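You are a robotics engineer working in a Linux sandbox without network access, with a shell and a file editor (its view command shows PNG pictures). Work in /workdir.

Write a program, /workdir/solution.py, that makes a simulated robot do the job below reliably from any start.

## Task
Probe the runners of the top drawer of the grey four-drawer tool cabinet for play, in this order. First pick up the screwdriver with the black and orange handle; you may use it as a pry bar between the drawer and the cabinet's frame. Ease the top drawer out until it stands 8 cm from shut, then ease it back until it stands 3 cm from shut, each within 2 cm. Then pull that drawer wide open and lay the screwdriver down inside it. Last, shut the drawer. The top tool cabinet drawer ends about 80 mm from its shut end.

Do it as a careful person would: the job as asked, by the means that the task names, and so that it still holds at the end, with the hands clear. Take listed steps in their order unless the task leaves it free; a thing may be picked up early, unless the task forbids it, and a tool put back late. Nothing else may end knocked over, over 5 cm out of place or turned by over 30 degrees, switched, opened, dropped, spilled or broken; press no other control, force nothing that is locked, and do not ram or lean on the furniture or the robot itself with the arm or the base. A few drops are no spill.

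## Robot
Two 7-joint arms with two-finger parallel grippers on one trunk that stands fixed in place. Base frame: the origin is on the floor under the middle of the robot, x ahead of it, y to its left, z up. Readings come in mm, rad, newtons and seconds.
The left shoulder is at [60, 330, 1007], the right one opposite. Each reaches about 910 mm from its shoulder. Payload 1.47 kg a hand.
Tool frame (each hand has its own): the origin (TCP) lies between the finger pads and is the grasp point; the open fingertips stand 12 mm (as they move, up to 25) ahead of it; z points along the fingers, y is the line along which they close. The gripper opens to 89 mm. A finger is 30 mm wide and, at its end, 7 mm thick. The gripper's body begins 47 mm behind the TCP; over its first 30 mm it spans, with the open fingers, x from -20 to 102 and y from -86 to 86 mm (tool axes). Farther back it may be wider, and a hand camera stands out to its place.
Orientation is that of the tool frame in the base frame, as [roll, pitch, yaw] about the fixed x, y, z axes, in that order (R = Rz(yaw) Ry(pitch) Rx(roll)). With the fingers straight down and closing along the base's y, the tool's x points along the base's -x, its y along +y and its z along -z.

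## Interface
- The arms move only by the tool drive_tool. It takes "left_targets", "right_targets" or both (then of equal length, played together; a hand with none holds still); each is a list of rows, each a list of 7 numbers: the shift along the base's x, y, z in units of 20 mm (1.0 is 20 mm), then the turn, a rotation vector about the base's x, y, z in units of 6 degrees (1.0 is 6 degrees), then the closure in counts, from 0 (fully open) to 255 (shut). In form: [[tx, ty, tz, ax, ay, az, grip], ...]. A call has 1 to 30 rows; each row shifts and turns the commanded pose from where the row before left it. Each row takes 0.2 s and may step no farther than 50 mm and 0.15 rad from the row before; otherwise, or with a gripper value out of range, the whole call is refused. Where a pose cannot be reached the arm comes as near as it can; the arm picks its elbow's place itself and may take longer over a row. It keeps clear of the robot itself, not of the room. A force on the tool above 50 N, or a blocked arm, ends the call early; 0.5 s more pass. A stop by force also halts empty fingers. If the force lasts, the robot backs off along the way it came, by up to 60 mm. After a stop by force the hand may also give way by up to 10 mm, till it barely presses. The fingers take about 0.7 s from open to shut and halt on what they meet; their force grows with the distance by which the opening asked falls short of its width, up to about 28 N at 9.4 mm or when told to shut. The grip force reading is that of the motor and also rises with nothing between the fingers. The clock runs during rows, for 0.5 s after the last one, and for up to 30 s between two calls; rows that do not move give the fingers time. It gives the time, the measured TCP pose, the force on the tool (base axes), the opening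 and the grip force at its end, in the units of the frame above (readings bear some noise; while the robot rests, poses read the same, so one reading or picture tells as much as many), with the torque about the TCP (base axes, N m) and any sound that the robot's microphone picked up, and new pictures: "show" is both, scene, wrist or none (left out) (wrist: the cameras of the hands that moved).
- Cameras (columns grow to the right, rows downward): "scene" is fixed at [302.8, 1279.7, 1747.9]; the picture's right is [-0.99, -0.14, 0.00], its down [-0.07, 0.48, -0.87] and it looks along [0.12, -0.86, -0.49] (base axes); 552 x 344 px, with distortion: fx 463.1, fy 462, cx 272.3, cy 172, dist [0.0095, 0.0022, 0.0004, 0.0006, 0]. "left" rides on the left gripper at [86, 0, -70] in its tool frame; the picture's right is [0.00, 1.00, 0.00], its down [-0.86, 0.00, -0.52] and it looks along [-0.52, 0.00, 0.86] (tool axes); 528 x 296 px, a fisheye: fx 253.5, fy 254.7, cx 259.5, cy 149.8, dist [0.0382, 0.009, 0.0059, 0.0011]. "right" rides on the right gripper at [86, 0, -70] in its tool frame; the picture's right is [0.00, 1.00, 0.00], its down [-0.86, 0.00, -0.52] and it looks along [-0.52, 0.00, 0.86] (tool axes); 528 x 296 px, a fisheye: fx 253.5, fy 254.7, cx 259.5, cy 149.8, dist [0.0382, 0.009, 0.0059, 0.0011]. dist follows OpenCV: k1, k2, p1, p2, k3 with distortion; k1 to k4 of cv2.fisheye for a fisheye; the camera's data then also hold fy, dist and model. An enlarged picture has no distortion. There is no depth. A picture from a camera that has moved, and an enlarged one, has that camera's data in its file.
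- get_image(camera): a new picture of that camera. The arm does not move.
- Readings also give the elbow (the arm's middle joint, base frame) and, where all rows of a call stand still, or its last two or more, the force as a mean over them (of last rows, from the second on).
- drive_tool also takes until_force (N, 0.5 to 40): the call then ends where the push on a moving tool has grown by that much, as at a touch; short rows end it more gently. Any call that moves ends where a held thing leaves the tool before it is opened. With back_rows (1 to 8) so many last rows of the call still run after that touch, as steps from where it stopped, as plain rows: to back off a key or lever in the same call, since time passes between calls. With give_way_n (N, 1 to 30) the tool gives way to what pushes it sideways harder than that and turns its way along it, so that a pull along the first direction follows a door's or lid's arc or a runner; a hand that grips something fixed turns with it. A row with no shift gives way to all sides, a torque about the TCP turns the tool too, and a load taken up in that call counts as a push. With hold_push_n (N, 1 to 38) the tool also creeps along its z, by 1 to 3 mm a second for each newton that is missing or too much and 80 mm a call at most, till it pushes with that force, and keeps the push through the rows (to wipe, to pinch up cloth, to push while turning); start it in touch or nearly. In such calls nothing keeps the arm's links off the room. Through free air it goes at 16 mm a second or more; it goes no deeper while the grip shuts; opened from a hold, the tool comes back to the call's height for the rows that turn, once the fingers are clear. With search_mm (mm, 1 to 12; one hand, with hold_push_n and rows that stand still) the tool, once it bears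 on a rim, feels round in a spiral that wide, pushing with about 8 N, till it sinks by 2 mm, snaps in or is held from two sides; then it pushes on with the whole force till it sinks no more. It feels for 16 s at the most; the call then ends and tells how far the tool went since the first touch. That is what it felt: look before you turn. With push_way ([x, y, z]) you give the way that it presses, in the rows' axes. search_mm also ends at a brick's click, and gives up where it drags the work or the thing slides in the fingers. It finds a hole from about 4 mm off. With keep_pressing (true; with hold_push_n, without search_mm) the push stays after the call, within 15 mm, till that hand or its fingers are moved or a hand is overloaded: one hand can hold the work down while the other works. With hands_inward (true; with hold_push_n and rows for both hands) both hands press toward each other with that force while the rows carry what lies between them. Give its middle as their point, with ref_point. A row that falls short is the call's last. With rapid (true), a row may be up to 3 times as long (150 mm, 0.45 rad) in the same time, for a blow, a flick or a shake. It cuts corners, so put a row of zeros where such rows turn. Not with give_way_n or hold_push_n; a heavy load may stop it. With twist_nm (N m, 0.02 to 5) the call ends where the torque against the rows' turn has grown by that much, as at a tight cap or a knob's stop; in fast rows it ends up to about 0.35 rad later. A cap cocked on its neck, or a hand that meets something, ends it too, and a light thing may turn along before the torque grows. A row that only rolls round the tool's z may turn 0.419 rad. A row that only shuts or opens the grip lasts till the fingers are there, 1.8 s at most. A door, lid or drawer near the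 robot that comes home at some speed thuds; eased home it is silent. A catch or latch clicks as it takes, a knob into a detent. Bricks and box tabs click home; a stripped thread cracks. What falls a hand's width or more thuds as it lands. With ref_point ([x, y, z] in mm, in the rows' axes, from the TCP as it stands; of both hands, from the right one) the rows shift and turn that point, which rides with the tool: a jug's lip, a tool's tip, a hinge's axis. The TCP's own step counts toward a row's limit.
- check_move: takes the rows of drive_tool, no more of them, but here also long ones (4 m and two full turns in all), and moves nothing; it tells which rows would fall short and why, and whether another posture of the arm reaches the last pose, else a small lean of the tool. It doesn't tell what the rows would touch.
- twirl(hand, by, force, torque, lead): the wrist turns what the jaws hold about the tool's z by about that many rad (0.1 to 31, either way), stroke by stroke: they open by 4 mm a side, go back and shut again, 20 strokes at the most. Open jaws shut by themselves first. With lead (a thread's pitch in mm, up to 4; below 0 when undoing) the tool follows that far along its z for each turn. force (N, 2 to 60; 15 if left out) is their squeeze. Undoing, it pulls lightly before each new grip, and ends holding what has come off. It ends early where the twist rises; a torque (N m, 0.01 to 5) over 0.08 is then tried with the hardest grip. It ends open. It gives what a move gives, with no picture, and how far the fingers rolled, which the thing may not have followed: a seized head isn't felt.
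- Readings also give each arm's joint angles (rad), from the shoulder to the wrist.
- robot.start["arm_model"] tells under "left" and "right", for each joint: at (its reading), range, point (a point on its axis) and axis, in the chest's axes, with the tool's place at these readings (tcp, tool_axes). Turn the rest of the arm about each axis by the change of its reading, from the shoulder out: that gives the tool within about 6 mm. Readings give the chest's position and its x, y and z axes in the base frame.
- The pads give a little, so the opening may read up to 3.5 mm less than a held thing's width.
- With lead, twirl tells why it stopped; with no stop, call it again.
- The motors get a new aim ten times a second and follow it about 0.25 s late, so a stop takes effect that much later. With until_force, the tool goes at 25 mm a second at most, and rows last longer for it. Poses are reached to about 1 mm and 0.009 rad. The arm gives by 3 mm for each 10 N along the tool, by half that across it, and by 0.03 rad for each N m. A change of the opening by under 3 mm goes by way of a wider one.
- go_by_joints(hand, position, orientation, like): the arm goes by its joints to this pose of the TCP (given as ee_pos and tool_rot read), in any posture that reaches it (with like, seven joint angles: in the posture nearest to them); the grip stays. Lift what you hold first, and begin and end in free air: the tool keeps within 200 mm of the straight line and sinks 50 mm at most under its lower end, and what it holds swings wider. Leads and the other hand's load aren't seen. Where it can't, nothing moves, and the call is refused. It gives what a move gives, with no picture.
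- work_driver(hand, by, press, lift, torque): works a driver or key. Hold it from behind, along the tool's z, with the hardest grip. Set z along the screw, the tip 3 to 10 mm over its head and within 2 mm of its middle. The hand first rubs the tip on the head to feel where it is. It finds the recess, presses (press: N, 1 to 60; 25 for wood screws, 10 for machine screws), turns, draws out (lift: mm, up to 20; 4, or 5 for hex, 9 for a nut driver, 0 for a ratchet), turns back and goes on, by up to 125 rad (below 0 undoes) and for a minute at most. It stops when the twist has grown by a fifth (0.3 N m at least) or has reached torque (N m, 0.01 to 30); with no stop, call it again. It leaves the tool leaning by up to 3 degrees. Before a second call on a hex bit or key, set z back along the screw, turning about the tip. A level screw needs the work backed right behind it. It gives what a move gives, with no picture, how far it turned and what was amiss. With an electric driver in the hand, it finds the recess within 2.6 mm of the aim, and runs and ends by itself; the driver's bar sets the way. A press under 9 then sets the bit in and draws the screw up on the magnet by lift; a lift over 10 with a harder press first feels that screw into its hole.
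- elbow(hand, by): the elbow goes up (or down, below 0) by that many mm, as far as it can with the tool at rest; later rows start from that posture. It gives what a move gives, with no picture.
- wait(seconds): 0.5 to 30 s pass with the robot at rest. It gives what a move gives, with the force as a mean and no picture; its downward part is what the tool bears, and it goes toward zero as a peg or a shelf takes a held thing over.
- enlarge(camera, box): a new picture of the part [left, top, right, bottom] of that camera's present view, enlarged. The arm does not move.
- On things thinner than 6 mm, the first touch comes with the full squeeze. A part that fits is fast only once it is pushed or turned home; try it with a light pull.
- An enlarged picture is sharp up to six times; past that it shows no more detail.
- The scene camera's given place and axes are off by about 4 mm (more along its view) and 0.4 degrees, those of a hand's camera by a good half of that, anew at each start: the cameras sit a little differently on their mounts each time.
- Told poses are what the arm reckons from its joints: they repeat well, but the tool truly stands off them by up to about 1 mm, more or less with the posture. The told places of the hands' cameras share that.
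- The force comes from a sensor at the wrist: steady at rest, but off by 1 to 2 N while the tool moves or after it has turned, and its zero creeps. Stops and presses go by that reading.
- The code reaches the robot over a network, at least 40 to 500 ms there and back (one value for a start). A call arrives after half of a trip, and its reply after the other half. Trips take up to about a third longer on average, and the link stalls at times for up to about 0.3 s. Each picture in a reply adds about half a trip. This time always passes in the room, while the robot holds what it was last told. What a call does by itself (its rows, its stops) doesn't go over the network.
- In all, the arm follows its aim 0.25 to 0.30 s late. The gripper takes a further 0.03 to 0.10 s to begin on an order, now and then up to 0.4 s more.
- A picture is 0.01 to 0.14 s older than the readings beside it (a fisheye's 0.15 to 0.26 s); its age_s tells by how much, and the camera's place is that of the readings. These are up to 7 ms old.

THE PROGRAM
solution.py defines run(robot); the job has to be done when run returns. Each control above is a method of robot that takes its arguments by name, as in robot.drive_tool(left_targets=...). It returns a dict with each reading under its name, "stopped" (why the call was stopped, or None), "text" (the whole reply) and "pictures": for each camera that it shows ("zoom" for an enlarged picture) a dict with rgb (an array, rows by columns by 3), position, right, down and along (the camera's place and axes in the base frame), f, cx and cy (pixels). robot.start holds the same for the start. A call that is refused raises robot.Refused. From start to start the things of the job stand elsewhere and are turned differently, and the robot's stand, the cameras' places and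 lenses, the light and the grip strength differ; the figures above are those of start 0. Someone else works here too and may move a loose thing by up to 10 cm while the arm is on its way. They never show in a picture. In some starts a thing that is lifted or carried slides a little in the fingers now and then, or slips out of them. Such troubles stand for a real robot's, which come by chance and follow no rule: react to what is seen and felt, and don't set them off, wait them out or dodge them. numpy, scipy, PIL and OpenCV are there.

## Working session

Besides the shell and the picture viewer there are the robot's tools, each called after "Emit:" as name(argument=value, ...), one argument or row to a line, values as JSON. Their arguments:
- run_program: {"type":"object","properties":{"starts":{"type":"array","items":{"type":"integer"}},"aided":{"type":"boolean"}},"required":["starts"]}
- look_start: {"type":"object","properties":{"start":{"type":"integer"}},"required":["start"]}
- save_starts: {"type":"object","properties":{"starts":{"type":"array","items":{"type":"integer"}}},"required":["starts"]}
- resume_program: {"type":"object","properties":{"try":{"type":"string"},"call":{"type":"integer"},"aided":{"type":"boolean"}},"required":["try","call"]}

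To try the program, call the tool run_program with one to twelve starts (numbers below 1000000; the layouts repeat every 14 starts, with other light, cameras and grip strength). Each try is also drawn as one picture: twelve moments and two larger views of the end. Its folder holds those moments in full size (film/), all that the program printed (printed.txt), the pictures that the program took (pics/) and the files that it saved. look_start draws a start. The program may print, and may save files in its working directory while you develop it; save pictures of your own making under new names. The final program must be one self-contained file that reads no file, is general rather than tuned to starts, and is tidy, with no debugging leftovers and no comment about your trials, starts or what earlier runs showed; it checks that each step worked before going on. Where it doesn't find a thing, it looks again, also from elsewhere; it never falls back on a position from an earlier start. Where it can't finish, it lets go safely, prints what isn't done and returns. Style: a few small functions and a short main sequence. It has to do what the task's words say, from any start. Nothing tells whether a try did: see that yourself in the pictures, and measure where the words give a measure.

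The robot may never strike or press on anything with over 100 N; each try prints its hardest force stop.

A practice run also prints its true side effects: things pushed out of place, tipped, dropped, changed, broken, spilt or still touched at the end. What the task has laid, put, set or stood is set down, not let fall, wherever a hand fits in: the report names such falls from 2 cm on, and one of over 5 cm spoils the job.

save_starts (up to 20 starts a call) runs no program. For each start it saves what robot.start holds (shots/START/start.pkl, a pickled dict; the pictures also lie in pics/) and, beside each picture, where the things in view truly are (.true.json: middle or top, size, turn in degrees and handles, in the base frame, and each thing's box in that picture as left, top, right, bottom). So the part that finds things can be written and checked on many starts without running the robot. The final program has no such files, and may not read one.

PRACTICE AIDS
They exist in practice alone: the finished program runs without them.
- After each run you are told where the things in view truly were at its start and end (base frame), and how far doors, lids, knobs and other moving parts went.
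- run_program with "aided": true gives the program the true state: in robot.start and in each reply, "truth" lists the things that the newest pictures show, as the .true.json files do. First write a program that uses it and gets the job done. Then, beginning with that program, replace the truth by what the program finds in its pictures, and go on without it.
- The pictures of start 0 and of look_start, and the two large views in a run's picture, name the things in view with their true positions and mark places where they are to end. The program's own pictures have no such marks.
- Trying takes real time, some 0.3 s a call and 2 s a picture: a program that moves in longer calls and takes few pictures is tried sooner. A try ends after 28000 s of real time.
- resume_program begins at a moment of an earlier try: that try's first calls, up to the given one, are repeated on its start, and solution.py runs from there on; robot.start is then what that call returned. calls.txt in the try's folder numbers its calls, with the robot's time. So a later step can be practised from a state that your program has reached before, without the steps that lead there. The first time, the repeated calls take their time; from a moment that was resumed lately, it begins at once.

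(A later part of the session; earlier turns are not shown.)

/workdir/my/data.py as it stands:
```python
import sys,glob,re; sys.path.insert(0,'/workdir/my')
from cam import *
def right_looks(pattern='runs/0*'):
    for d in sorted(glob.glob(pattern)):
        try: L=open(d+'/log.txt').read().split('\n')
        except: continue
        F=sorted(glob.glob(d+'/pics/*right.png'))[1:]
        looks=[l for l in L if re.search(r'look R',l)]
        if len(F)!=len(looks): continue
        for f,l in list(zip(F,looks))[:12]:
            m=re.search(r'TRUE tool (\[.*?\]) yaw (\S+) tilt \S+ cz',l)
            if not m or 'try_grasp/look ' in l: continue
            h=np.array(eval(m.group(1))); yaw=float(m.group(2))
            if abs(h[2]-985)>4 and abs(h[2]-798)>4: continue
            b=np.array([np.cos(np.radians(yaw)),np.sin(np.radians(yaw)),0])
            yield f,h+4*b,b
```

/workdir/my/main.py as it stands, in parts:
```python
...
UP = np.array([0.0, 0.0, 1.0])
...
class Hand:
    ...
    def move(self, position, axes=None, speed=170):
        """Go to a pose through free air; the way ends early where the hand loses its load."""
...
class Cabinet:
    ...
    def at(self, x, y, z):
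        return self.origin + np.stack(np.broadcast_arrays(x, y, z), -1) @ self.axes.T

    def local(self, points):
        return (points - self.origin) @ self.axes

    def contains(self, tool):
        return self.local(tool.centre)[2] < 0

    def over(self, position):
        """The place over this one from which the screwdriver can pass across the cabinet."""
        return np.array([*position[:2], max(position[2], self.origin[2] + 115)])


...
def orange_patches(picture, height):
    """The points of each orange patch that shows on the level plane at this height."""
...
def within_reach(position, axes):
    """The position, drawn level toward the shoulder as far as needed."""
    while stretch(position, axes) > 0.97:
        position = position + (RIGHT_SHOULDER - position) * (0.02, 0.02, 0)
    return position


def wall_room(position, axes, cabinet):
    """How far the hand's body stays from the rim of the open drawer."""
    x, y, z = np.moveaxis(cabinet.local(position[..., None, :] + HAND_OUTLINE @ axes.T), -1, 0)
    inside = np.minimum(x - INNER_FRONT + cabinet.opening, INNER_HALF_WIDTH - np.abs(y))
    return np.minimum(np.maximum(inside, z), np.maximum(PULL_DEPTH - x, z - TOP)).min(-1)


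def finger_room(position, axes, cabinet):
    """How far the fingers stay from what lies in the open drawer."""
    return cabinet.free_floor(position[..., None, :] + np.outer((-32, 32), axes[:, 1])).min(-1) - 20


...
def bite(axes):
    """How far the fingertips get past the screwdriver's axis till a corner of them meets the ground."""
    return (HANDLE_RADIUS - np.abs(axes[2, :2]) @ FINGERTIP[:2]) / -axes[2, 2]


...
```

```bash
cd /workdir && cat -n my/main.py
```

```text
     1	"""Probe the top drawer's runners, lay the screwdriver in the drawer and shut it.
     2	
     3	The right hand carries the screwdriver while the left one works the drawer's pull.
     4	Lengths are in mm, speeds in mm/s, forces in N and angles in degrees.
     5	"""
     6	from collections import namedtuple
     7	from contextlib import suppress
     8	from itertools import combinations, product
     9	
    10	import cv2
    11	import numpy as np
    12	from numpy.linalg import norm
    13	from scipy import ndimage
    14	from scipy.spatial.transform import Rotation
    15	
    16	# The cabinet's build, from the middle of the top pull's upper front edge: x inward, y left, z up.
    17	PULL_DEPTH, PULL_HEIGHT, PULL_HALF_LENGTH, PULL_PITCH = 34, 23, 292, 179
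    18	TOP, FLOOR, DEPTH, INNER_FRONT, INNER_HALF_WIDTH, WIDE_OPEN = 28, -160, 520, 50, 290, 360
    19	# The screwdriver's build: the distance of its orange ends, and (place, radius) from between them.
    20	END_SPACING, HANDLE_RADIUS = 81, 16
    21	TOOL_OUTLINE = [(s, 17) for s in range(-36, 40, 12)] + [(s, 4) for s in range(54, 151, 12)]
    22	# The robot's build, and poses that suit it.
    23	HAND_OUTLINE = np.array([*product((-20, 20), (-86, 86), (-47, -90)), *product((112,), (-25, 25), (-55, -100)),
    24	                         *product((-58, 50), (-50, 50), range(-70, -300, -25))])
    25	FINGERTIP, RIGHT_SHOULDER = np.array([[15, 26, 26], [60, -330, 1007]])
    26	NEAREST_GRIP_X, TURNING_X, PULL_LANE_Y = 131, 260, 115
    27	LEFT_REST, RIGHT_REST = np.array([[350, 220, 1230], [450, -350, 1220]])
    28	LEFT_POSTURE, RIGHT_POSTURE = [1.2, -0.5, -0.4, 1.7, -0.2, 1.9, -2.4], [0, -0.2, 0, 1.5, 0, 1.7, 0]
    29	OVERVIEW, LEFT_ASIDE = np.array([[250, 150, 1230], [280, 620, 1230]])
    30	UP = np.array([0.0, 0.0, 1.0])
    31	
    32	Screwdriver = namedtuple("Screwdriver", "centre blade")
    33	Grasp = namedtuple("Grasp", "position axes tool")
    34	
    35	
    36	class Failed(Exception):
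    37	    """A step cannot be done."""
    38	
    39	
    40	def turned(axis, angle):
    41	    return Rotation.from_euler(axis, angle, degrees=True).as_matrix()
    42	
    43	
    44	def heading_of(way):
    45	    return np.degrees(np.arctan2(way[1], way[0]))
    46	
    47	
    48	def fingers_down(heading, lean=0, roll=0):
    49	    """Tool axes with the camera's side toward heading and the fingertips leaning that way."""
    50	    return turned("z", heading) @ turned("x", roll) @ turned("y", -lean) @ np.diag([1.0, -1.0, -1.0])
    51	
    52	
    53	class Hand:
    54	    """One arm with its gripper and camera; both hands share the newest readings."""
    55	
    56	    def __init__(self, robot, side, readings):
    57	        self.robot, self.side, self.readings = robot, side, readings
    58	        self.closure, self.thickness, self.grasp = 0, 0, None
    59	
    60	    @property
    61	    def position(self):
    62	        return np.array(self.readings[f"{self.side}_ee_pos"], float)
    63	
    64	    @property
    65	    def axes(self):
    66	        return Rotation.from_euler("xyz", self.readings[f"{self.side}_tool_rot"]).as_matrix()
    67	
    68	    @property
    69	    def holds(self):
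    70	        """Whether the fingers are shut on something as thick as what they were to take."""
    71	        width = self.readings[f"{self.side}_gripper_width"]
    72	        return self.closure == 255 and abs(width - self.thickness) < 3 + 0.25 * self.thickness
    73	
    74	    def shift(self, by, speed=170, touch=None, spin=np.zeros(3)):
    75	        """Step the commanded pose, up to a touch of that force; give why it was stopped, if so."""
    76	        count = int(max(norm(by) / (0.2 * speed), norm(spin) / 0.12)) + 1
    77	        row = [*(by / count / 20).tolist(), *(np.degrees(spin) / count / 6).tolist(), self.closure]
    78	        guard = {"until_force": touch} if touch else {}
    79	        for rest in range(count, 0, -30):
    80	            self.readings.update(self.robot.drive_tool(**{f"{self.side}_targets": [row] * min(rest, 30)}, **guard))
    81	            if self.readings["stopped"]:
    82	                break
    83	        return self.readings["stopped"]
    84	
    85	    def move(self, position, axes=None, speed=170):
    86	        """Go to a pose through free air; the way ends early where the hand loses its load."""
    87	        axes, loaded = self.axes if axes is None else axes, self.holds
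    88	        for _ in range(3):
    89	            spin = Rotation.from_matrix(axes @ self.axes.T).as_rotvec()
    90	            if norm(position - self.position) < 3 and norm(spin) < 0.02:
    91	                return
    92	            stopped = self.shift(position - self.position, speed, spin=spin)
    93	            if loaded and not self.holds:
    94	                return
    95	            if not stopped or "left the tool" not in stopped:
    96	                break
    97	        if stopped or norm(position - self.position) > 15:
    98	            raise Failed(f"the {self.side} hand did not get to {np.round(position)}")
    99	
   100	    def take_posture(self, position, axes, joints):
   101	        """Go to a pose with the joints near these angles, from where they have room to turn."""
   102	        self.move(position)
   103	        self.readings.update(self.robot.go_by_joints(
   104	            hand=self.side, position=position.tolist(), like=joints,
   105	            orientation=Rotation.from_matrix(axes).as_euler("xyz").tolist()))
   106	
   107	    def grip(self, width):
   108	        before, self.closure = self.closure, round(255 * (1 - width / 89))
   109	        if self.closure != before:
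   110	            self.shift(np.zeros(3))
   111	
   112	    def close_on(self, thickness):
   113	        self.thickness = thickness
   114	        self.grip(0)
   115	
   116	    def look(self):
   117	        return self.robot.get_image(camera=self.side)["pictures"][self.side]
   118	
   119	
   120	class Cabinet:
   121	    """Where the cabinet stands, how far its top drawer is out and where the shut pull is held."""
   122	
   123	    def __init__(self, origin, yaw):
   124	        self.origin, self.yaw, self.axes = origin, yaw, turned("z", yaw)
   125	        self.inward, self.opening, self.shut_grip, self.free_floor = self.axes[:, 0], 0.0, None, None
   126	
   127	    def at(self, x, y, z):
   128	        return self.origin + np.stack(np.broadcast_arrays(x, y, z), -1) @ self.axes.T
   129	
   130	    def local(self, points):
   131	        return (points - self.origin) @ self.axes
   132	
   133	    def contains(self, tool):
   134	        return self.local(tool.centre)[2] < 0
   135	
   136	    def over(self, position):
   137	        """The place over this one from which the screwdriver can pass across the cabinet."""
   138	        return np.array([*position[:2], max(position[2], self.origin[2] + 115)])
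   139	
   140	
   141	# ---------------------------------------------------------------- seeing
   142	
   143	def camera_of(picture):
   144	    matrix = np.array([[picture["f"], 0, picture["cx"]], [0, picture["fy"], picture["cy"]], [0, 0, 1.0]])
   145	    return matrix, np.array(picture["dist"], float), np.array([picture[k] for k in ("right", "down", "along")])
   146	
   147	
   148	def sample(picture, image, points):
   149	    """The image's values where the hand's fisheye picture shows these points; 0 outside it."""
   150	    matrix, dist, axes = camera_of(picture)
   151	    seen = (points - picture["position"]) @ axes.T
   152	    off_axis = norm(seen[..., :2], axis=-1, keepdims=True) + 1e-9
   153	    angle = np.arctan2(off_axis, seen[..., 2:])
   154	    bent = angle * np.polyval([*dist[::-1], 1], angle ** 2)
   155	    pixel = seen[..., :2] / off_axis * bent * np.diag(matrix)[:2] + matrix[:2, 2]
   156	    return ndimage.map_coordinates(image, [pixel[..., 1], pixel[..., 0]], order=1)
   157	
   158	
   159	def brightness(picture):
   160	    return np.log(picture["rgb"].mean(2) + 15.0)
   161	
   162	
   163	def cabinet_scores(pictures, poses, blur, span):
   164	    """How well the four bright pulls show for each (x, y, z, yaw) of the cabinet."""
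   165	    lines = [(x, z - PULL_PITCH * k, sign * (1 - 0.2 * k)) for k in range(4)
   166	             for x, z, sign in ((0, -PULL_HEIGHT, 1), (PULL_DEPTH, 0, -1))]
   167	    model = np.array([(x, y, z, weight * np.sign(PULL_HALF_LENGTH - abs(y))) for x, z, weight in lines for y in span])
   168	    points = model[:, :3] @ turned("z", poses[:, 3:]).transpose(0, 2, 1) + poses[:, None, :3]
   169	    scores = []
   170	    for picture in pictures:
   171	        edges = np.tanh(8 * blur * ndimage.gaussian_filter(brightness(picture), blur, order=(1, 0)))
   172	        scores.append(sample(picture, edges, points) @ model[:, 3] / np.abs(model[:, 3]).sum())
   173	    return np.mean(scores, 0)
   174	
   175	
   176	def see_cabinet(pictures):
   177	    """Fit the pulls to upright pictures, coarse to fine; give the cabinet and the fit's score."""
   178	    middle, whole, beyond = np.linspace(-140, 140, 5), np.linspace(-260, 260, 21), np.arange(-330, 331, 10)
   179	    pose = np.array([550, pictures[0]["position"][1], 920, 0.0])
   180	    for reach, counts, blur, span in (((200, 0, 120, 16), (51, 1, 31, 9), 2.5, middle),
   181	                                      ((16, 0, 16, 4), (17, 1, 17, 9), 1.5, middle),
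   182	                                      ((0, 250, 0, 2), (1, 126, 1, 5), 1.5, beyond),
   183	                                      ((8, 0, 8, 1), (17, 1, 17, 11), 1.2, whole)):
   184	        poses = pose + np.array(list(product(*(np.linspace(-r, r, n) for r, n in zip(reach, counts)))))
   185	        scores = cabinet_scores(pictures, poses, blur, span)
   186	        pose = poses[scores.argmax()]
   187	    return Cabinet(pose[:3], pose[3]), scores.max()
   188	
   189	
   190	def see_opening(picture, cabinet):
   191	    """How far the drawer is out, from where its black inside ends; 0 if none of that shows."""
   192	    x = np.arange(INNER_FRONT - 2, -WIDE_OPEN, -1.0)
   193	    y = cabinet.local(picture["position"])[1] + np.linspace(-70, 70, 29)
   194	    shade = brightness(picture)
   195	    profile = np.percentile(sample(picture, shade, cabinet.at(x[:, None], y, 0)), 30, axis=1)
   196	    paint = np.median(sample(picture, shade, cabinet.at(INNER_FRONT + 20, y, TOP)))
   197	    black = profile[:35].argmin()
   198	    if profile[black] > paint - 1.0:
   199	        return 0.0
   200	    rim = black + np.argmax(ndimage.minimum_filter1d(profile, 25, origin=-12)[black:] > paint - 0.6)
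   201	    return INNER_FRONT - x[rim]
   202	
   203	
   204	def colours(picture, points):
   205	    """Red, green and blue at these points, freed of the camera's colour cast."""
   206	    rgb = cv2.GaussianBlur(picture["rgb"].astype(float) + 1, (0, 0), 0.7)
   207	    grey = rgb[(np.ptp(rgb, axis=2) < 0.25 * rgb.max(2)) & (rgb.max(2) < 250)].mean(0)
   208	    return [sample(picture, rgb[..., c] * grey.mean() / grey[c], points) for c in range(3)]
   209	
   210	
   211	def orange_patches(picture, height):
   212	    """The points of each orange patch that shows on the level plane at this height."""
   213	    (x, y, _), steps = picture["position"], np.arange(-450.0, 450.0)
   214	    plane = np.stack(np.broadcast_arrays(x + steps[:, None], y + steps, height), -1)
   215	    red, green, blue = colours(picture, plane)
   216	    hue = (green - blue) / np.maximum(red - blue, 1)
   217	    orange = (red - blue) / (red + 40) * (0.15 < hue) * (hue < 0.36 + red / 1300)
   218	    labels, count = ndimage.label(orange > max(0.2, 0.55 * ndimage.uniform_filter(orange, 9).max()))
   219	    sizes = np.bincount(labels.ravel())
   220	    return [plane[labels == k] for k in range(1, count + 1) if 150 < sizes[k] < 2500]
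   221	
   222	
   223	def see_screwdriver(picture, surface):
   224	    """Find two orange ends with a black grip between them, lying about at that height."""
   225	    camera, height = np.array(picture["position"]), surface + HANDLE_RADIUS
   226	    found = []
   227	    for a, b in combinations(orange_patches(picture, height), 2):
   228	        along = b.mean(0) - a.mean(0)
   229	        length, centre = norm(along), (a.mean(0) + b.mean(0)) / 2
   230	        shade = colours(picture, centre + np.outer([-0.5, 0.5, -0.2, 0, 0.2], along))[0]
   231	        if not 0.85 < length / END_SPACING < 1.5 or shade[2:].max() > 0.65 * shade[:2].mean():
   232	            continue
   233	        slimness = [(end @ along).std() / (end @ np.cross(UP, along)).std() for end in (a, b)]
   234	        blade = along / length * np.sign(slimness[1] - slimness[0])  # it leaves the slimmer end
   235	        slant = max(0, (camera - centre) @ blade / (camera[2] - height))
   236	        by_size = camera + (centre - camera) * (END_SPACING + 12 * slant) / length
   237	        if by_size[2] - height > 18:  # it lies on top of something
   238	            centre = by_size
   239	        found.append((min(len(a), len(b)), Screwdriver(centre, blade)))
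   240	    return max(found, key=lambda f: f[0])[1] if found else None
   241	
   242	
   243	def see_in_place(picture, tool):
   244	    """Whether an orange end of the handle still shows where it was."""
   245	    ends = tool.centre + np.outer([-0.5, 0.5], END_SPACING * tool.blade)
   246	    return any(norm(patch.mean(0) - end) < 10 for patch in orange_patches(picture, tool.centre[2]) for end in ends)
   247	
   248	
   249	def see_free_floor(picture, cabinet):
   250	    """Give a function that tells how far points are from the open drawer's walls and contents."""
   251	    corner, cell = np.array([INNER_FRONT - cabinet.opening, -INNER_HALF_WIDTH]), 2.0
   252	    x, y = np.arange(corner[0], PULL_DEPTH, cell), np.arange(corner[1], INNER_HALF_WIDTH, cell)
   253	    rgb = np.array(colours(picture, cabinet.at(x[:, None], y, FLOOR)))
   254	    lining, shade = np.percentile(rgb.max(0), 75), ndimage.gaussian_filter(rgb.mean(0), 1.5)
   255	    bright, coloured = rgb.max(0) > 1.4 * lining + 15, np.ptp(rgb, axis=0) > 0.25 * lining + 8
   256	    taken = bright | coloured | (shade < 0.7 * ndimage.median_filter(shade, 31))
   257	    taken = ndimage.binary_closing(ndimage.binary_opening(taken, np.ones((2, 1))), np.ones((21, 21))) | taken
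   258	    taken[[0, -1]] = taken[:, [0, -1]] = True
   259	    room = ndimage.distance_transform_edt(~taken) * cell
   260	    return lambda points: ndimage.map_coordinates(
   261	        room, np.moveaxis((cabinet.local(points)[..., :2] - corner) / cell, -1, 0), order=1, cval=-1000)
   262	
   263	
   264	# ---------------------------------------------------------------- planning for the right hand
   265	
   266	def stretch(position, axes):
   267	    """The share of its full length that the right arm needs for this pose."""
   268	    wrist = position - 247 * axes[:, 2] - RIGHT_SHOULDER
< truncated lines 270-304 >
...= heading_of(tool.centre - RIGHT_SHOULDER)
   304	    heading = outward + (heading_of(tool.blade) - outward + 90) % 180 - 90
   305	    options = []
   306	    for place, lean, roll in product((0, -18, 18, 36), range(-15, 46, 5), range(-30, 31, 5)):
   307	        axes = fingers_down(heading, lean, roll)
   308	        position = tool.centre + place * tool.blade + (bite(axes) - FINGERTIP[2]) * axes[:, 2]
   309	        need = max(stretch(position, axes), stretch(cabinet.over(above(position, axes)), axes))
   310	        if need > 0.99 or bite(axes) < 3:
   311	            continue
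   312	        if cabinet.contains(tool) and (wall_room(position, axes, cabinet) < 8
   313	                                       or finger_room(position, axes, cabinet) < -12):
   314	            continue
   315	        cost = abs(place) + abs(lean) + 3 * abs(roll) + 1000 * max(0, need - 0.96)
   316	        options.append((cost, Grasp(position, axes, tool)))
   317	    return min(options, key=lambda option: option[0])[1] if options else None
   318	
   319	
   320	def plan_laying(grasp, cabinet):
   321	    """The pose that lays the screwdriver level with most room for it, the fingers and the hand."""
   322	    x, y = np.arange(INNER_FRONT - cabinet.opening, 0, 6.0), np.arange(-INNER_HALF_WIDTH, INNER_HALF_WIDTH, 6.0)
   323	    spots = cabinet.at(x[:, None], y, FLOOR + HANDLE_RADIUS).reshape(-1, 3)
   324	    options = []
   325	    for heading in range(-10, 131, 10):
   326	        turn = turned("z", heading - heading_of(grasp.axes[:, 0]))
   327	        axes, blade = turn @ grasp.axes, turn @ grasp.tool.blade
   328	        positions = spots + turn @ (grasp.position - grasp.tool.centre)
   329	        room = np.min([wall_room(positions, axes, cabinet), finger_room(positions, axes, cabinet),
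   330	                       *(cabinet.free_floor(spots + place * blade) - radius for place, radius in TOOL_OUTLINE)], 0)
   331	        score = np.minimum(room, 50) - 0.02 * norm(positions - RIGHT_SHOULDER, axis=1)
   332	        score[(room < 8) | (stretch(positions + 260 * UP, axes) > 0.97)] = -np.inf
   333	        options.append((score.max(), positions[score.argmax()], axes))
   334	    score, position, axes = max(options, key=lambda option: option[0])
   335	    if np.isinf(score):
   336	        raise Failed("no free place shows in the drawer")
   337	    return position, axes
   338	
   339	
   340	# ---------------------------------------------------------------- the cabinet and its drawer
   341	
   342	def find_cabinet(left):
   343	    for aside in (0, -130, 130):
   344	        pictures = []
   345	        for offset, lean in (((130, aside, 20), 0), ((10, aside, -110), -22), ((0, aside, 0), 0)):
   346	            left.move(OVERVIEW + offset, fingers_down(180, lean))
   347	            pictures.append(left.look())
   348	        cabinet, score = see_cabinet(pictures)
   349	        if score > 0.45:
   350	            return cabinet
   351	    raise Failed("the cabinet was not found")
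   352	
   353	
   354	def take_pull(left, cabinet):
   355	    """Grip the pull from the front, with one finger over it and one under its lip."""
   356	    axes = cabinet.axes @ np.array([[0, 0, 1], [1, 0, 0], [0, 1, 0]])
   357	    lane = np.clip(PULL_LANE_Y - cabinet.origin[1], 60 - PULL_HALF_LENGTH, PULL_HALF_LENGTH - 60)
   358	    shut_grip = cabinet.at(8, lane, -PULL_HEIGHT / 2) if cabinet.shut_grip is None else cabinet.shut_grip
   359	    grip = shut_grip - cabinet.opening * cabinet.inward
   360	    left.grip(68)
   361	    for place in reversed(way_from_pull(grip, axes)):
   362	        left.move(place, axes, speed=130)
   363	    if cabinet.shut_grip is None:
   364	        if not left.shift(65 * cabinet.inward, speed=15, touch=6):
   365	            raise Failed("the drawer's front is not where it was seen")
   366	        grip = left.position - 8 * cabinet.inward
   367	    left.move(grip, axes, speed=50)
   368	    left.close_on(PULL_HEIGHT)
   369	    left.shift((left.position - grip) * UP)
   370	    if left.holds and cabinet.shut_grip is None:
   371	        cabinet.shut_grip = left.position
   372	    return left.holds
   373	
   374	
   375	def way_from_pull(grip, axes):
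   376	    """Back, up, and on to where the hand has room to turn."""
   377	    x, y, z = grip - 45 * axes[:, 2]
   378	    return np.array([(x, y, z), (x, y, z + 160), (max(x, TURNING_X), y, z + 160)])
   379	
   380	
   381	def leave_pull(left):
   382	    left.grip(68)
   383	    for place in way_from_pull(left.position, left.axes):
   384	        left.move(place, speed=130)
   385	
   386	
   387	def slide_drawer(left, cabinet, goal):
   388	    """Ease the drawer to stand that far from shut, let go and check it from above."""
   389	    for _ in range(3):
   390	        if take_pull(left, cabinet):
   391	            way = cabinet.opening - (goal or min(cabinet.opening, 25))
   392	            left.shift(way * cabinet.inward, speed=30 if abs(way) < 100 else 60)
   393	            if goal == 0:
   394	                left.shift(30 * cabinet.inward, speed=12, touch=15)
   395	        felt = max(0, (cabinet.shut_grip - left.position) @ cabinet.inward) if left.holds else np.inf
   396	        leave_pull(left)
   397	        back = 160 + min(felt, WIDE_OPEN) / 3.2
   398	        left.move(np.array([cabinet.origin[0] - back, *OVERVIEW[1:]]), fingers_down(180))
   399	        seen = see_opening(left.look(), cabinet)
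   400	        agreed = abs(felt - seen) < (15 if seen else 40)  # a narrow gap may not show
   401	        cabinet.opening = felt if agreed else seen
   402	        if agreed and abs(felt - goal) < (8 if goal else 4):
   403	            print(f"The drawer stands {felt:.0f} mm from shut (seen: {seen:.0f} mm).")
   404	            return
   405	    raise Failed(f"the drawer stands {cabinet.opening:.0f} mm from shut")
   406	
   407	
   408	# ---------------------------------------------------------------- the screwdriver
   409	
   410	def look_for_screwdriver(right, cabinet):
   411	    """The screwdriver, if it shows from here on the cabinet's top or in the open drawer."""
   412	    picture = right.look()
   413	    for level, front, back in ((TOP, 0, DEPTH), (FLOOR, INNER_FRONT - cabinet.opening, DEPTH - cabinet.opening)):
   414	        tool = (level == TOP or cabinet.opening > 150) and see_screwdriver(picture, cabinet.origin[2] + level)
   415	        if tool:
   416	            x, y, _ = cabinet.local(tool.centre)
   417	            if front < x < back and abs(y) < INNER_HALF_WIDTH + 80:
   418	                return tool
   419	    return None
   420	
   421	
   422	def go_to_lookout(right, cabinet, x, y):
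   423	    axes = fingers_down(15, 31)
   424	    right.move(cabinet.over(right.position), speed=110)
   425	    right.move(within_reach(cabinet.at(x, y, 280), axes), axes)
   426	
   427	
   428	def find_screwdriver(right, cabinet):
   429	    """Rise and look; if it doesn't show, look from several places over the top and the drawer."""
   430	    lookouts = [(170, -230), (270, -280), (100, -130), (60, -330)]
   431	    if cabinet.opening > 150:
   432	        lookouts[1:1] = [(-cabinet.opening / 2, y) for y in (-130, 0)]
   433	    right.move(cabinet.over(right.position), speed=110)
   434	    right.grip(89)
   435	    while not (tool := look_for_screwdriver(right, cabinet)):
   436	        if not lookouts:
   437	            raise Failed("the screwdriver was not found")
   438	        go_to_lookout(right, cabinet, *lookouts.pop(0))
   439	    return tool
   440	
   441	
   442	def aim_at_screwdriver(right, cabinet):
   443	    """Hover over it till a close look shows it where the hand is aimed, and give that grasp."""
   444	    tool = None
   445	    for _ in range(7):
   446	        tool = tool or find_screwdriver(right, cabinet)
   447	        if grasp := plan_grasp(tool, cabinet):
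   448	            hover = above(grasp.position, grasp.axes)
   449	            right.move(cabinet.over(hover), grasp.axes)
   450	            right.move(hover, grasp.axes, speed=110)
   451	        else:
   452	            go_to_lookout(right, cabinet, *cabinet.local(tool.centre)[:2])
   453	        before, tool = tool, look_for_screwdriver(right, cabinet)
   454	        if grasp and tool and norm(tool.centre - before.centre) < 10 and norm(tool.blade - before.blade) < 0.07:
   455	            return Grasp(grasp.position + tool.centre - before.centre, grasp.axes, tool)
   456	    raise Failed("the hand cannot get at the screwdriver")
   457	
   458	
   459	def touch_down(right, grasp, width):
   460	    right.grip(width)
   461	    right.shift((grasp.position - right.position - 10) * UP, speed=10, touch=4)
   462	
   463	
   464	def reach_down(right, grasp, opening):
   465	    """Feel down with that opening, then with a narrow one; tell whether the handle still lies there."""
   466	    hover, halfway, close = (above(grasp.position, grasp.axes, back) for back in (75, 30, 0))
   467	    right.grip(opening)
   468	    right.move(hover, grasp.axes)
   469	    if right.shift(halfway - right.position, speed=25, touch=6) or not see_in_place(right.look(), grasp.tool):
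   470	        return False
   471	    right.shift(close - right.position, speed=18, touch=6)
   472	    for width in (opening, 40):
   473	        touch_down(right, grasp, width)
   474	        right.shift(width ** 2 / 800 * UP)  # the fingers reach farther as they close
   475	    return see_in_place(right.look(), grasp.tool)
   476	
   477	
   478	def roll_clear(right, grasp, cabinet):
   479	    """With the fingertips on the handle's back, roll it away from what lies amid the top."""
   480	    side = np.cross(UP, grasp.tool.blade)
   481	    outward = np.sign(side @ (grasp.tool.centre - cabinet.at(DEPTH / 2, 0, 0)))
   482	    touch_down(right, grasp, 22)
   483	    right.shift(35 * outward * side, speed=20, touch=15)
   484	
   485	
   486	def try_grasp(right, cabinet):
   487	    """Close on the handle if the fingers get down beside it, or else make room for them; then rise."""
   488	    grasp = aim_at_screwdriver(right, cabinet)
   489	    in_drawer = cabinet.contains(grasp.tool)
   490	    opening = 45 if in_drawer else 60
   491	    if reach_down(right, grasp, opening):
   492	        if in_drawer or right.position[2] < grasp.position[2] + 13:
   493	            right.close_on(2 * HANDLE_RADIUS)
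   494	            right.grasp = grasp._replace(position=right.position)
   495	        else:
   496	            roll_clear(right, grasp, cabinet)
   497	    if not right.holds:
   498	        right.grip(opening)
   499	    right.move(above(right.position, grasp.axes, 65), speed=70)
   500	    right.move(cabinet.over(right.position), speed=90)
   501	
   502	
   503	def pick_up(right, cabinet):
   504	    """Take the screwdriver, unless it is in the hand, and keep it away from the top's edges."""
   505	    tries = 0
   506	    while not right.holds:
   507	        if right.closure == 255:
   508	            print("The screwdriver slipped out of the fingers.")
   509	        if (tries := tries + 1) > 7:
   510	            raise Failed("the screwdriver could not be taken")
   511	        try_grasp(right, cabinet)
   512	        x, y, z = cabinet.local(right.position)
   513	        if right.holds and x > 0:
   514	            right.move(within_reach(cabinet.at(np.clip(x, 140, 220), max(y, -230), z), right.axes), speed=90)
   515	
   516	
   517	def set_down(right, position):
   518	    """Lower the screwdriver and let go if it rests at this place; tell whether it did."""
   519	    if right.holds:
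   520	        right.move(position + 45 * UP, speed=90)
   521	    for force, slack in ((5, 12), (12, 30)):
   522	        if right.holds and right.shift((position - right.position - 16) * UP, speed=12, touch=force):
   523	            if right.holds and right.position[2] < position[2] + slack:
   524	                right.grip(right.thickness + 19)
   525	                return True
   526	    return False
   527	
   528	
   529	def lay_in_drawer(right, left, cabinet):
   530	    """Lay the screwdriver on a free part of the drawer's floor and see that it lies there."""
   531	    cabinet.free_floor, laid = see_free_floor(left.look(), cabinet), False
   532	    left.move(LEFT_ASIDE, fingers_down(230))
   533	    for _ in range(4):
   534	        with suppress(Failed):
   535	            pick_up(right, cabinet)
   536	        if not right.holds:
   537	            break
   538	        position, axes = plan_laying(right.grasp, cabinet)
   539	        right.move(cabinet.over(right.position), speed=110)
   540	        right.move(cabinet.over(position), axes, speed=120)
   541	        if laid := set_down(right, position):
   542	            break
   543	    if right.holds or not cabinet.contains(find_screwdriver(right, cabinet)):
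   544	        raise Failed("the screwdriver does not lie in the drawer")
   545	    print("The screwdriver lies in the drawer" + ("." if laid else ", but it fell there and was not laid down."))
   546	    right.move(RIGHT_REST, fingers_down(20))
   547	
   548	
   549	def let_go(left, right):
   550	    """Leave the pull, and set the screwdriver down on what is under it."""
   551	    with suppress(Failed, left.robot.Refused):
   552	        if left.holds:
   553	            leave_pull(left)
   554	    with suppress(Failed, right.robot.Refused):
   555	        if right.holds and right.shift(-300 * UP, speed=25, touch=5):
   556	            right.grip(right.thickness + 18)
   557	            right.shift(100 * UP)
   558	
   559	
   560	# ---------------------------------------------------------------- the job
   561	
   562	STEPS = ("pick up the screwdriver", "ease the drawer out to 8 cm", "ease it back to 3 cm",
   563	         "pull it wide open", "lay the screwdriver in it", "shut it")
   564	
   565	
   566	def job(left, right):
   567	    """Do the steps in their order, yielding when one is done."""
   568	    right.take_posture(RIGHT_REST, fingers_down(0), RIGHT_POSTURE)
   569	    left.take_posture(LEFT_REST, fingers_down(180), LEFT_POSTURE)
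   570	    cabinet = find_cabinet(left)
   571	    yield pick_up(right, cabinet)
   572	    yield slide_drawer(left, cabinet, 80)
   573	    yield slide_drawer(left, cabinet, 30)
   574	    yield slide_drawer(left, cabinet, min(WIDE_OPEN, cabinet.shut_grip[0] - NEAREST_GRIP_X))
   575	    yield lay_in_drawer(right, left, cabinet)
   576	    yield slide_drawer(left, cabinet, 0)
   577	
   578	
   579	def run(robot):
   580	    readings, to_do = dict(robot.start), list(STEPS)
   581	    left, right = Hand(robot, "left", readings), Hand(robot, "right", readings)
   582	    try:
   583	        for _ in job(left, right):
   584	            to_do.pop(0)
   585	    except (Failed, robot.Refused) as reason:
   586	        let_go(left, right)
   587	        print(f"Stopped: {reason}. Not done: {'; '.join(to_do)}.")
```

```bash
cd /workdir && cat my/debug.py my/inject.py my/lg.sh; ls; ls my
```

```text
_run = run
class _Spy:
    def __init__(s, robot): s._r = robot; s.start = robot.start; s.Refused = robot.Refused; s.n = 0; s.f = open('log.txt', 'w')
    def __getattr__(s, name):
        fn = getattr(s._r, name)
        def call(**kw):
            import sys
            r = fn(**kw); s.n += 1
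            fr, names = sys._getframe(1), []
            while fr and len(names) < 6: names.append(fr.f_code.co_name); fr = fr.f_back
            who = '/'.join([f for f in names if f not in ('run', '<module>', 'shift', '<lambda>', 'call', '_run_code')][:3][::-1])
            side = 'left' if 'left_targets' in kw or kw.get('camera') == 'left' else 'right'
            t = f"{s.n} {who} {side[0].upper()}"
            if side + '_ee_pos' in r:
                t += f" t={r['clock']} p={r[side+'_ee_pos']} F={r[side+'_wrist_force']} w={r['left_gripper_width']}/{r['right_gripper_width']} q={[round(v,2) for v in r[side+'_joint angles']]}"
            known = ('left_', 'right_', 'left joints', 'right joints', 'chest', 'clock', 'text', 'pictures', 'truth', 'stopped', 'stops so', 'taken')
            t += ''.join(f' [{k}: {v}]' for k, v in r.items() if not k.startswith(known))
            if r.get('stopped'): t += ' STOP ' + ('touch' if 'as much as was asked' in r['stopped'] else r['stopped'])
            if name == 'get_image':
                for th in r.get('truth', []):
                    if 'screwdriver' in th['name']: t += f" TRUE tool {th['handles'][0]} yaw {th['yaw']} tilt {th['tilt']} cz {th['centre'][2]}"
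                    if th['name'] == 'top tool cabinet drawer': t += f" TRUE drawer {th['now']}"
            s.f.write(t + '\n'); s.f.flush()
            return r
        return call
def _logged(spy, name):
    fn = globals()[name]
    def call(*a, **k):
        r = fn(*a, **k); t = r
        if name == 'see_cabinet': t = (r[0].origin, r[0].yaw, r[1])
        if name == 'see_screwdriver' and r: t = (r.centre, round(heading_of(r.blade), 1))
        if name.startswith('plan_') and r: t = (r[0], Rotation.from_matrix(r[1] @ np.diag([1, -1, -1])).as_euler('ZXY', degrees=True))
        spy.f.write(f'   = {name} {t}\n'); spy.f.flush(); return r
    globals()[name] = call
def run(robot):
    np.set_printoptions(precision=1, suppress=True, legacy='1.25')
    spy = _Spy(robot)
    for n in ('see_cabinet', 'see_screwdriver', 'see_opening', 'plan_grasp', 'plan_laying', 'set_down', 'see_in_place'): _logged(spy, n)
    _run(spy)

_shift = Hand.shift
_done = []
def _inj(self, by, speed=170, touch=None, spin=np.zeros(3)):
    import sys
    names = [sys._getframe(k).f_code.co_name for k in (1, 2)]
    if self.side == 'right' and self.holds and self.thickness > 20 and not _done and names == ['move', WHERE] and norm(by) > 20:
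        _done.append(1)
        part = np.random.default_rng(int(abs(by[0]) * 1000)).uniform(*PART)
        _shift(self, by * part, speed, touch, spin * part)
        self.closure = 130; _shift(self, np.zeros(3)); self.closure = 255; _shift(self, np.zeros(3))
        print('INJECTED release at', self.position)
        return 'the held thing left the tool'
    return _shift(self, by, speed, touch, spin)
_inj.__code__ = _inj.__code__.replace(co_name='shift')
Hand.shift = _inj
#!/bin/bash
sed 's/ q=\[[^]]*\]//; s/ TRUE drawer.*//; s/^\([0-9]*\) [a-z_]*\/\([a-z_]*\/\)/\1 \2/; s/array//g' runs/$1/log.txt | grep -v "slide_drawer\|take_pull\|leave_pull\|take_posture\|find_cabinet\| L t=\|see_opening" | cut -c1-200
my
pics
runs
shots
solution.py
start0
R.npy
blade.py
cam.py
clear.py
collect.py
data.py
debug.py
inject.py
inject2.py
inject3.py
inject4.py
inject5.py
kin.py
lg.sh
lib.py
m.png
m2.png
main.py
main_v1.py
main_v2.py
main_v3.py
main_v4.py
main_v5.py
main_v6.py
main_v7.py
main_v8.py
main_v9.py
mont.py
sheet.py
sheet0.png
sheet1.png
sheet2.png
t1.py
t10.py
t11.py
t12.py
t13.py
t14.py
t15.py
t16.py
t17.py
t18.py
t2.py
t3.py
t4.py
t5.py
t6.py
t7.py
t8.py
t9.py
tcab.py
```

```bash
cd /workdir && sed -n 264,320p my/main.py; cat my/inject5.py; cat my/t17.py; ls runs | tail -30
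```

```text
# ---------------------------------------------------------------- planning for the right hand

def stretch(position, axes):
    """The share of its full length that the right arm needs for this pose."""
    wrist = position - 247 * axes[:, 2] - RIGHT_SHOULDER
    return np.hypot(norm(wrist @ axes[:, :2], axis=-1) - 76, wrist @ axes[:, 2]) / 649


def within_reach(position, axes):
    """The position, drawn level toward the shoulder as far as needed."""
    while stretch(position, axes) > 0.97:
        position = position + (RIGHT_SHOULDER - position) * (0.02, 0.02, 0)
    return position


def wall_room(position, axes, cabinet):
    """How far the hand's body stays from the rim of the open drawer."""
    x, y, z = np.moveaxis(cabinet.local(position[..., None, :] + HAND_OUTLINE @ axes.T), -1, 0)
    inside = np.minimum(x - INNER_FRONT + cabinet.opening, INNER_HALF_WIDTH - np.abs(y))
    return np.minimum(np.maximum(inside, z), np.maximum(PULL_DEPTH - x, z - TOP)).min(-1)


def finger_room(position, axes, cabinet):
    """How far the fingers stay from what lies in the open drawer."""
    return cabinet.free_floor(position[..., None, :] + np.outer((-32, 32), axes[:, 1])).min(-1) - 20


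def above(position, axes, back=75):
    """A place on the hand's way down to a grasp."""
    return position + 15 * UP - back * axes[:, 2]


def bite(axes):
    """How far the fingertips get past the screwdriver's axis till a corner of them meets the ground."""
    return (HANDLE_RADIUS - np.abs(axes[2, :2]) @ FINGERTIP[:2]) / -axes[2, 2]


def plan_grasp(tool, cabinet):
    """The most upright and central grasp across the handle that is in reach and has room."""
    outward = heading_of(tool.centre - RIGHT_SHOULDER)
    heading = outward + (heading_of(tool.blade) - outward + 90) % 180 - 90
    options = []
    for place, lean, roll in product((0, -18, 18, 36), range(-15, 46, 5), range(-30, 31, 5)):
        axes = fingers_down(heading, lean, roll)
        position = tool.centre + place * tool.blade + (bite(axes) - FINGERTIP[2]) * axes[:, 2]
        need = max(stretch(position, axes), stretch(cabinet.over(above(position, axes)), axes))
        if need > 0.99 or bite(axes) < 3:
            continue
        if cabinet.contains(tool) and (wall_room(position, axes, cabinet) < 8
                                       or finger_room(position, axes, cabinet) < -12):
            continue
        cost = abs(place) + abs(lean) + 3 * abs(roll) + 1000 * max(0, need - 0.96)
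        options.append((cost, Grasp(position, axes, tool)))
    return min(options, key=lambda option: option[0])[1] if options else None


def plan_laying(grasp, cabinet):

_pick = pick_up
def pick_up(right, cabinet):
    _pick(right, cabinet)
    for _ in range(3):
        _pick(right, cabinet)
        right.move(cabinet.over(right.grasp.position), speed=90)
        if set_down(right, right.grasp.position):
            break
    right.move(above(right.position, right.axes, 65))
    raise Failed('test over')
from data import *; from main import *
np.set_printoptions(precision=0,suppress=True)
done=set(); rng=np.random.default_rng(0)
for d in sorted(glob.glob('runs/02[12]*')):
    k=int(d.split('start')[1])%14
    L=open(d+'/log.txt').read()
    if 'plan_laying' not in L or k in done: continue
    done.add(k)
    lk=[l for l in L.split('\n') if 'look L' in l]; F=sorted(glob.glob(d+'/pics/*left.png'))[1:]
    p=load([f for f,l in zip(F,lk) if 'lay_in' in l][0])
    m=re.search(r'see_cabinet \(array\((\[.*?\])\), (\S+),',L); cab=Cabinet(np.array(eval(m.group(1))),float(m.group(2)))
    cab.opening=352. if cab.origin[0]<500 else 359.
    cab.free_floor=see_free_floor(p,cab)
    m=re.findall(r'= see_screwdriver \(array\((\[.*?\])\), (\S+)\)',L)[0]
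    c0,h=np.array(eval(m[0])),float(m[1]); ng=nl=n=0; bad=[]; pl=[]
    g0=plan_grasp(Screwdriver(c0,turned('z',h)[:,0]),cab)
    for a in range(0,360,30):
      for r in (60,100):
        c=c0+r*turned('z',a)[:,0]; x,y,_=cab.local(c)
        if y<-325 or (y>-190 and x>110) or x<50: continue
        n+=1
        g=plan_grasp(Screwdriver(c,turned('z',h)[:,0]),cab)
        if not g: ng+=1; bad.append((a,r,'grasp')); continue
        pl.append(round((g.position-c)@g.tool.blade))
        try: plan_laying(g,cab)
        except Failed: nl+=1; bad.append((a,r,Rotation.from_matrix(g.axes@np.diag([1,-1,-1])).as_euler('ZXY',degrees=True)))
    print(k,cab.local(c0),h,'place0',round((g0.position-c0)@g0.tool.blade),n,ng,nl,bad,min(pl),max(pl))
027_start168
027_start181
027_start182
028_start175
028_start176
028_start177
028_start178
028_start179
028_start180
028_start181
028_start183
028_start184
028_start185
028_start186
028_start187
029_start149
029_start157
029_start169
029_start171
029_start174
030_start186
030_start188
030_start189
030_start190
030_start191
030_start192
030_start193
030_start194
030_start195
030_start196
```

```bash
cd /workdir && cp my/main.py my/main_v10.py && python3 - <<'E'
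s=open('my/main.py').read()
def rep(a,b):
    global s
    assert s.count(a)==1,(a,s.count(a))
    s=s.replace(a,b)
rep('''        if need > 0.99 or bite(axes) < 3:
            continue
        if cabinet.contains(tool) and (wall_room(position, axes, cabinet) < 8
                                       or finger_room(position, axes, cabinet) < -12):
            continue
        cost = abs(place) + abs(lean) + 3 * abs(roll) + 1000 * max(0, need - 0.96)
''','''        if need > 0.99 or bite(axes) < 3 or (cabinet.contains(tool) and wall_room(position, axes, cabinet) < 8):
            continue
        crowding = max(0, -finger_room(position, axes, cabinet)) if cabinet.contains(tool) else 0
        cost = abs(place) + abs(lean) + 3 * (abs(roll) + crowding) + 1000 * max(0, need - 0.96)
''')
rep('''        x, y, z = cabinet.local(right.position)
        if right.holds and x > 0:
            right.move(within_reach(cabinet.at(np.clip(x, 140, 220), max(y, -230), z), right.axes), speed=90)
''','''        if right.holds and not cabinet.contains(right.grasp.tool):
            right.move(within_reach(cabinet.over(cabinet.at(150, -240, 0)), right.axes), speed=90)
''')
rep('''(grasp.position - right.position - 10) * UP''','''(grasp.position - right.position - 35) * UP''')
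rep('''    return any(norm(patch.mean(0) - end) < 10 for patch in orange_patches(picture, tool.centre[2]) for end in ends)
''','''    offsets = [patch.mean(0) - end for patch in orange_patches(picture, tool.centre[2]) for end in ends]
    return any(norm(offset) < 25 and norm(np.cross(offset, tool.blade)) < 10 for offset in offsets)
''')
rep('by_size[2] - height > 18','by_size[2] - height > 22')
open('my/main.py','w').write(s)
E
awk 'length>120' my/main.py; (cat my/main.py; echo "WHERE, PART = 'lay_in_drawer', (0.15, 1.0)"; cat my/inject.py my/debug.py) > solution.py; python3 -c "import solution"; cd my && timeout 500 python3 t17.py 2>&1 | tail -20 || true; cd ..; PYTHONPATH=my timeout 500 python3 my/t17.py | tail -20
```

```text
Traceback (most recent call last):
  File "/workdir/my/t17.py", line 1, in <module>
    from data import *; from main import *
    ^^^^^^^^^^^^^^^^^^
  File "/workdir/my/data.py", line 2, in <module>
    from cam import *
  File "/workdir/my/cam.py", line 1, in <module>
    import json,cv2,numpy as np
ModuleNotFoundError: No module named 'cv2'
```

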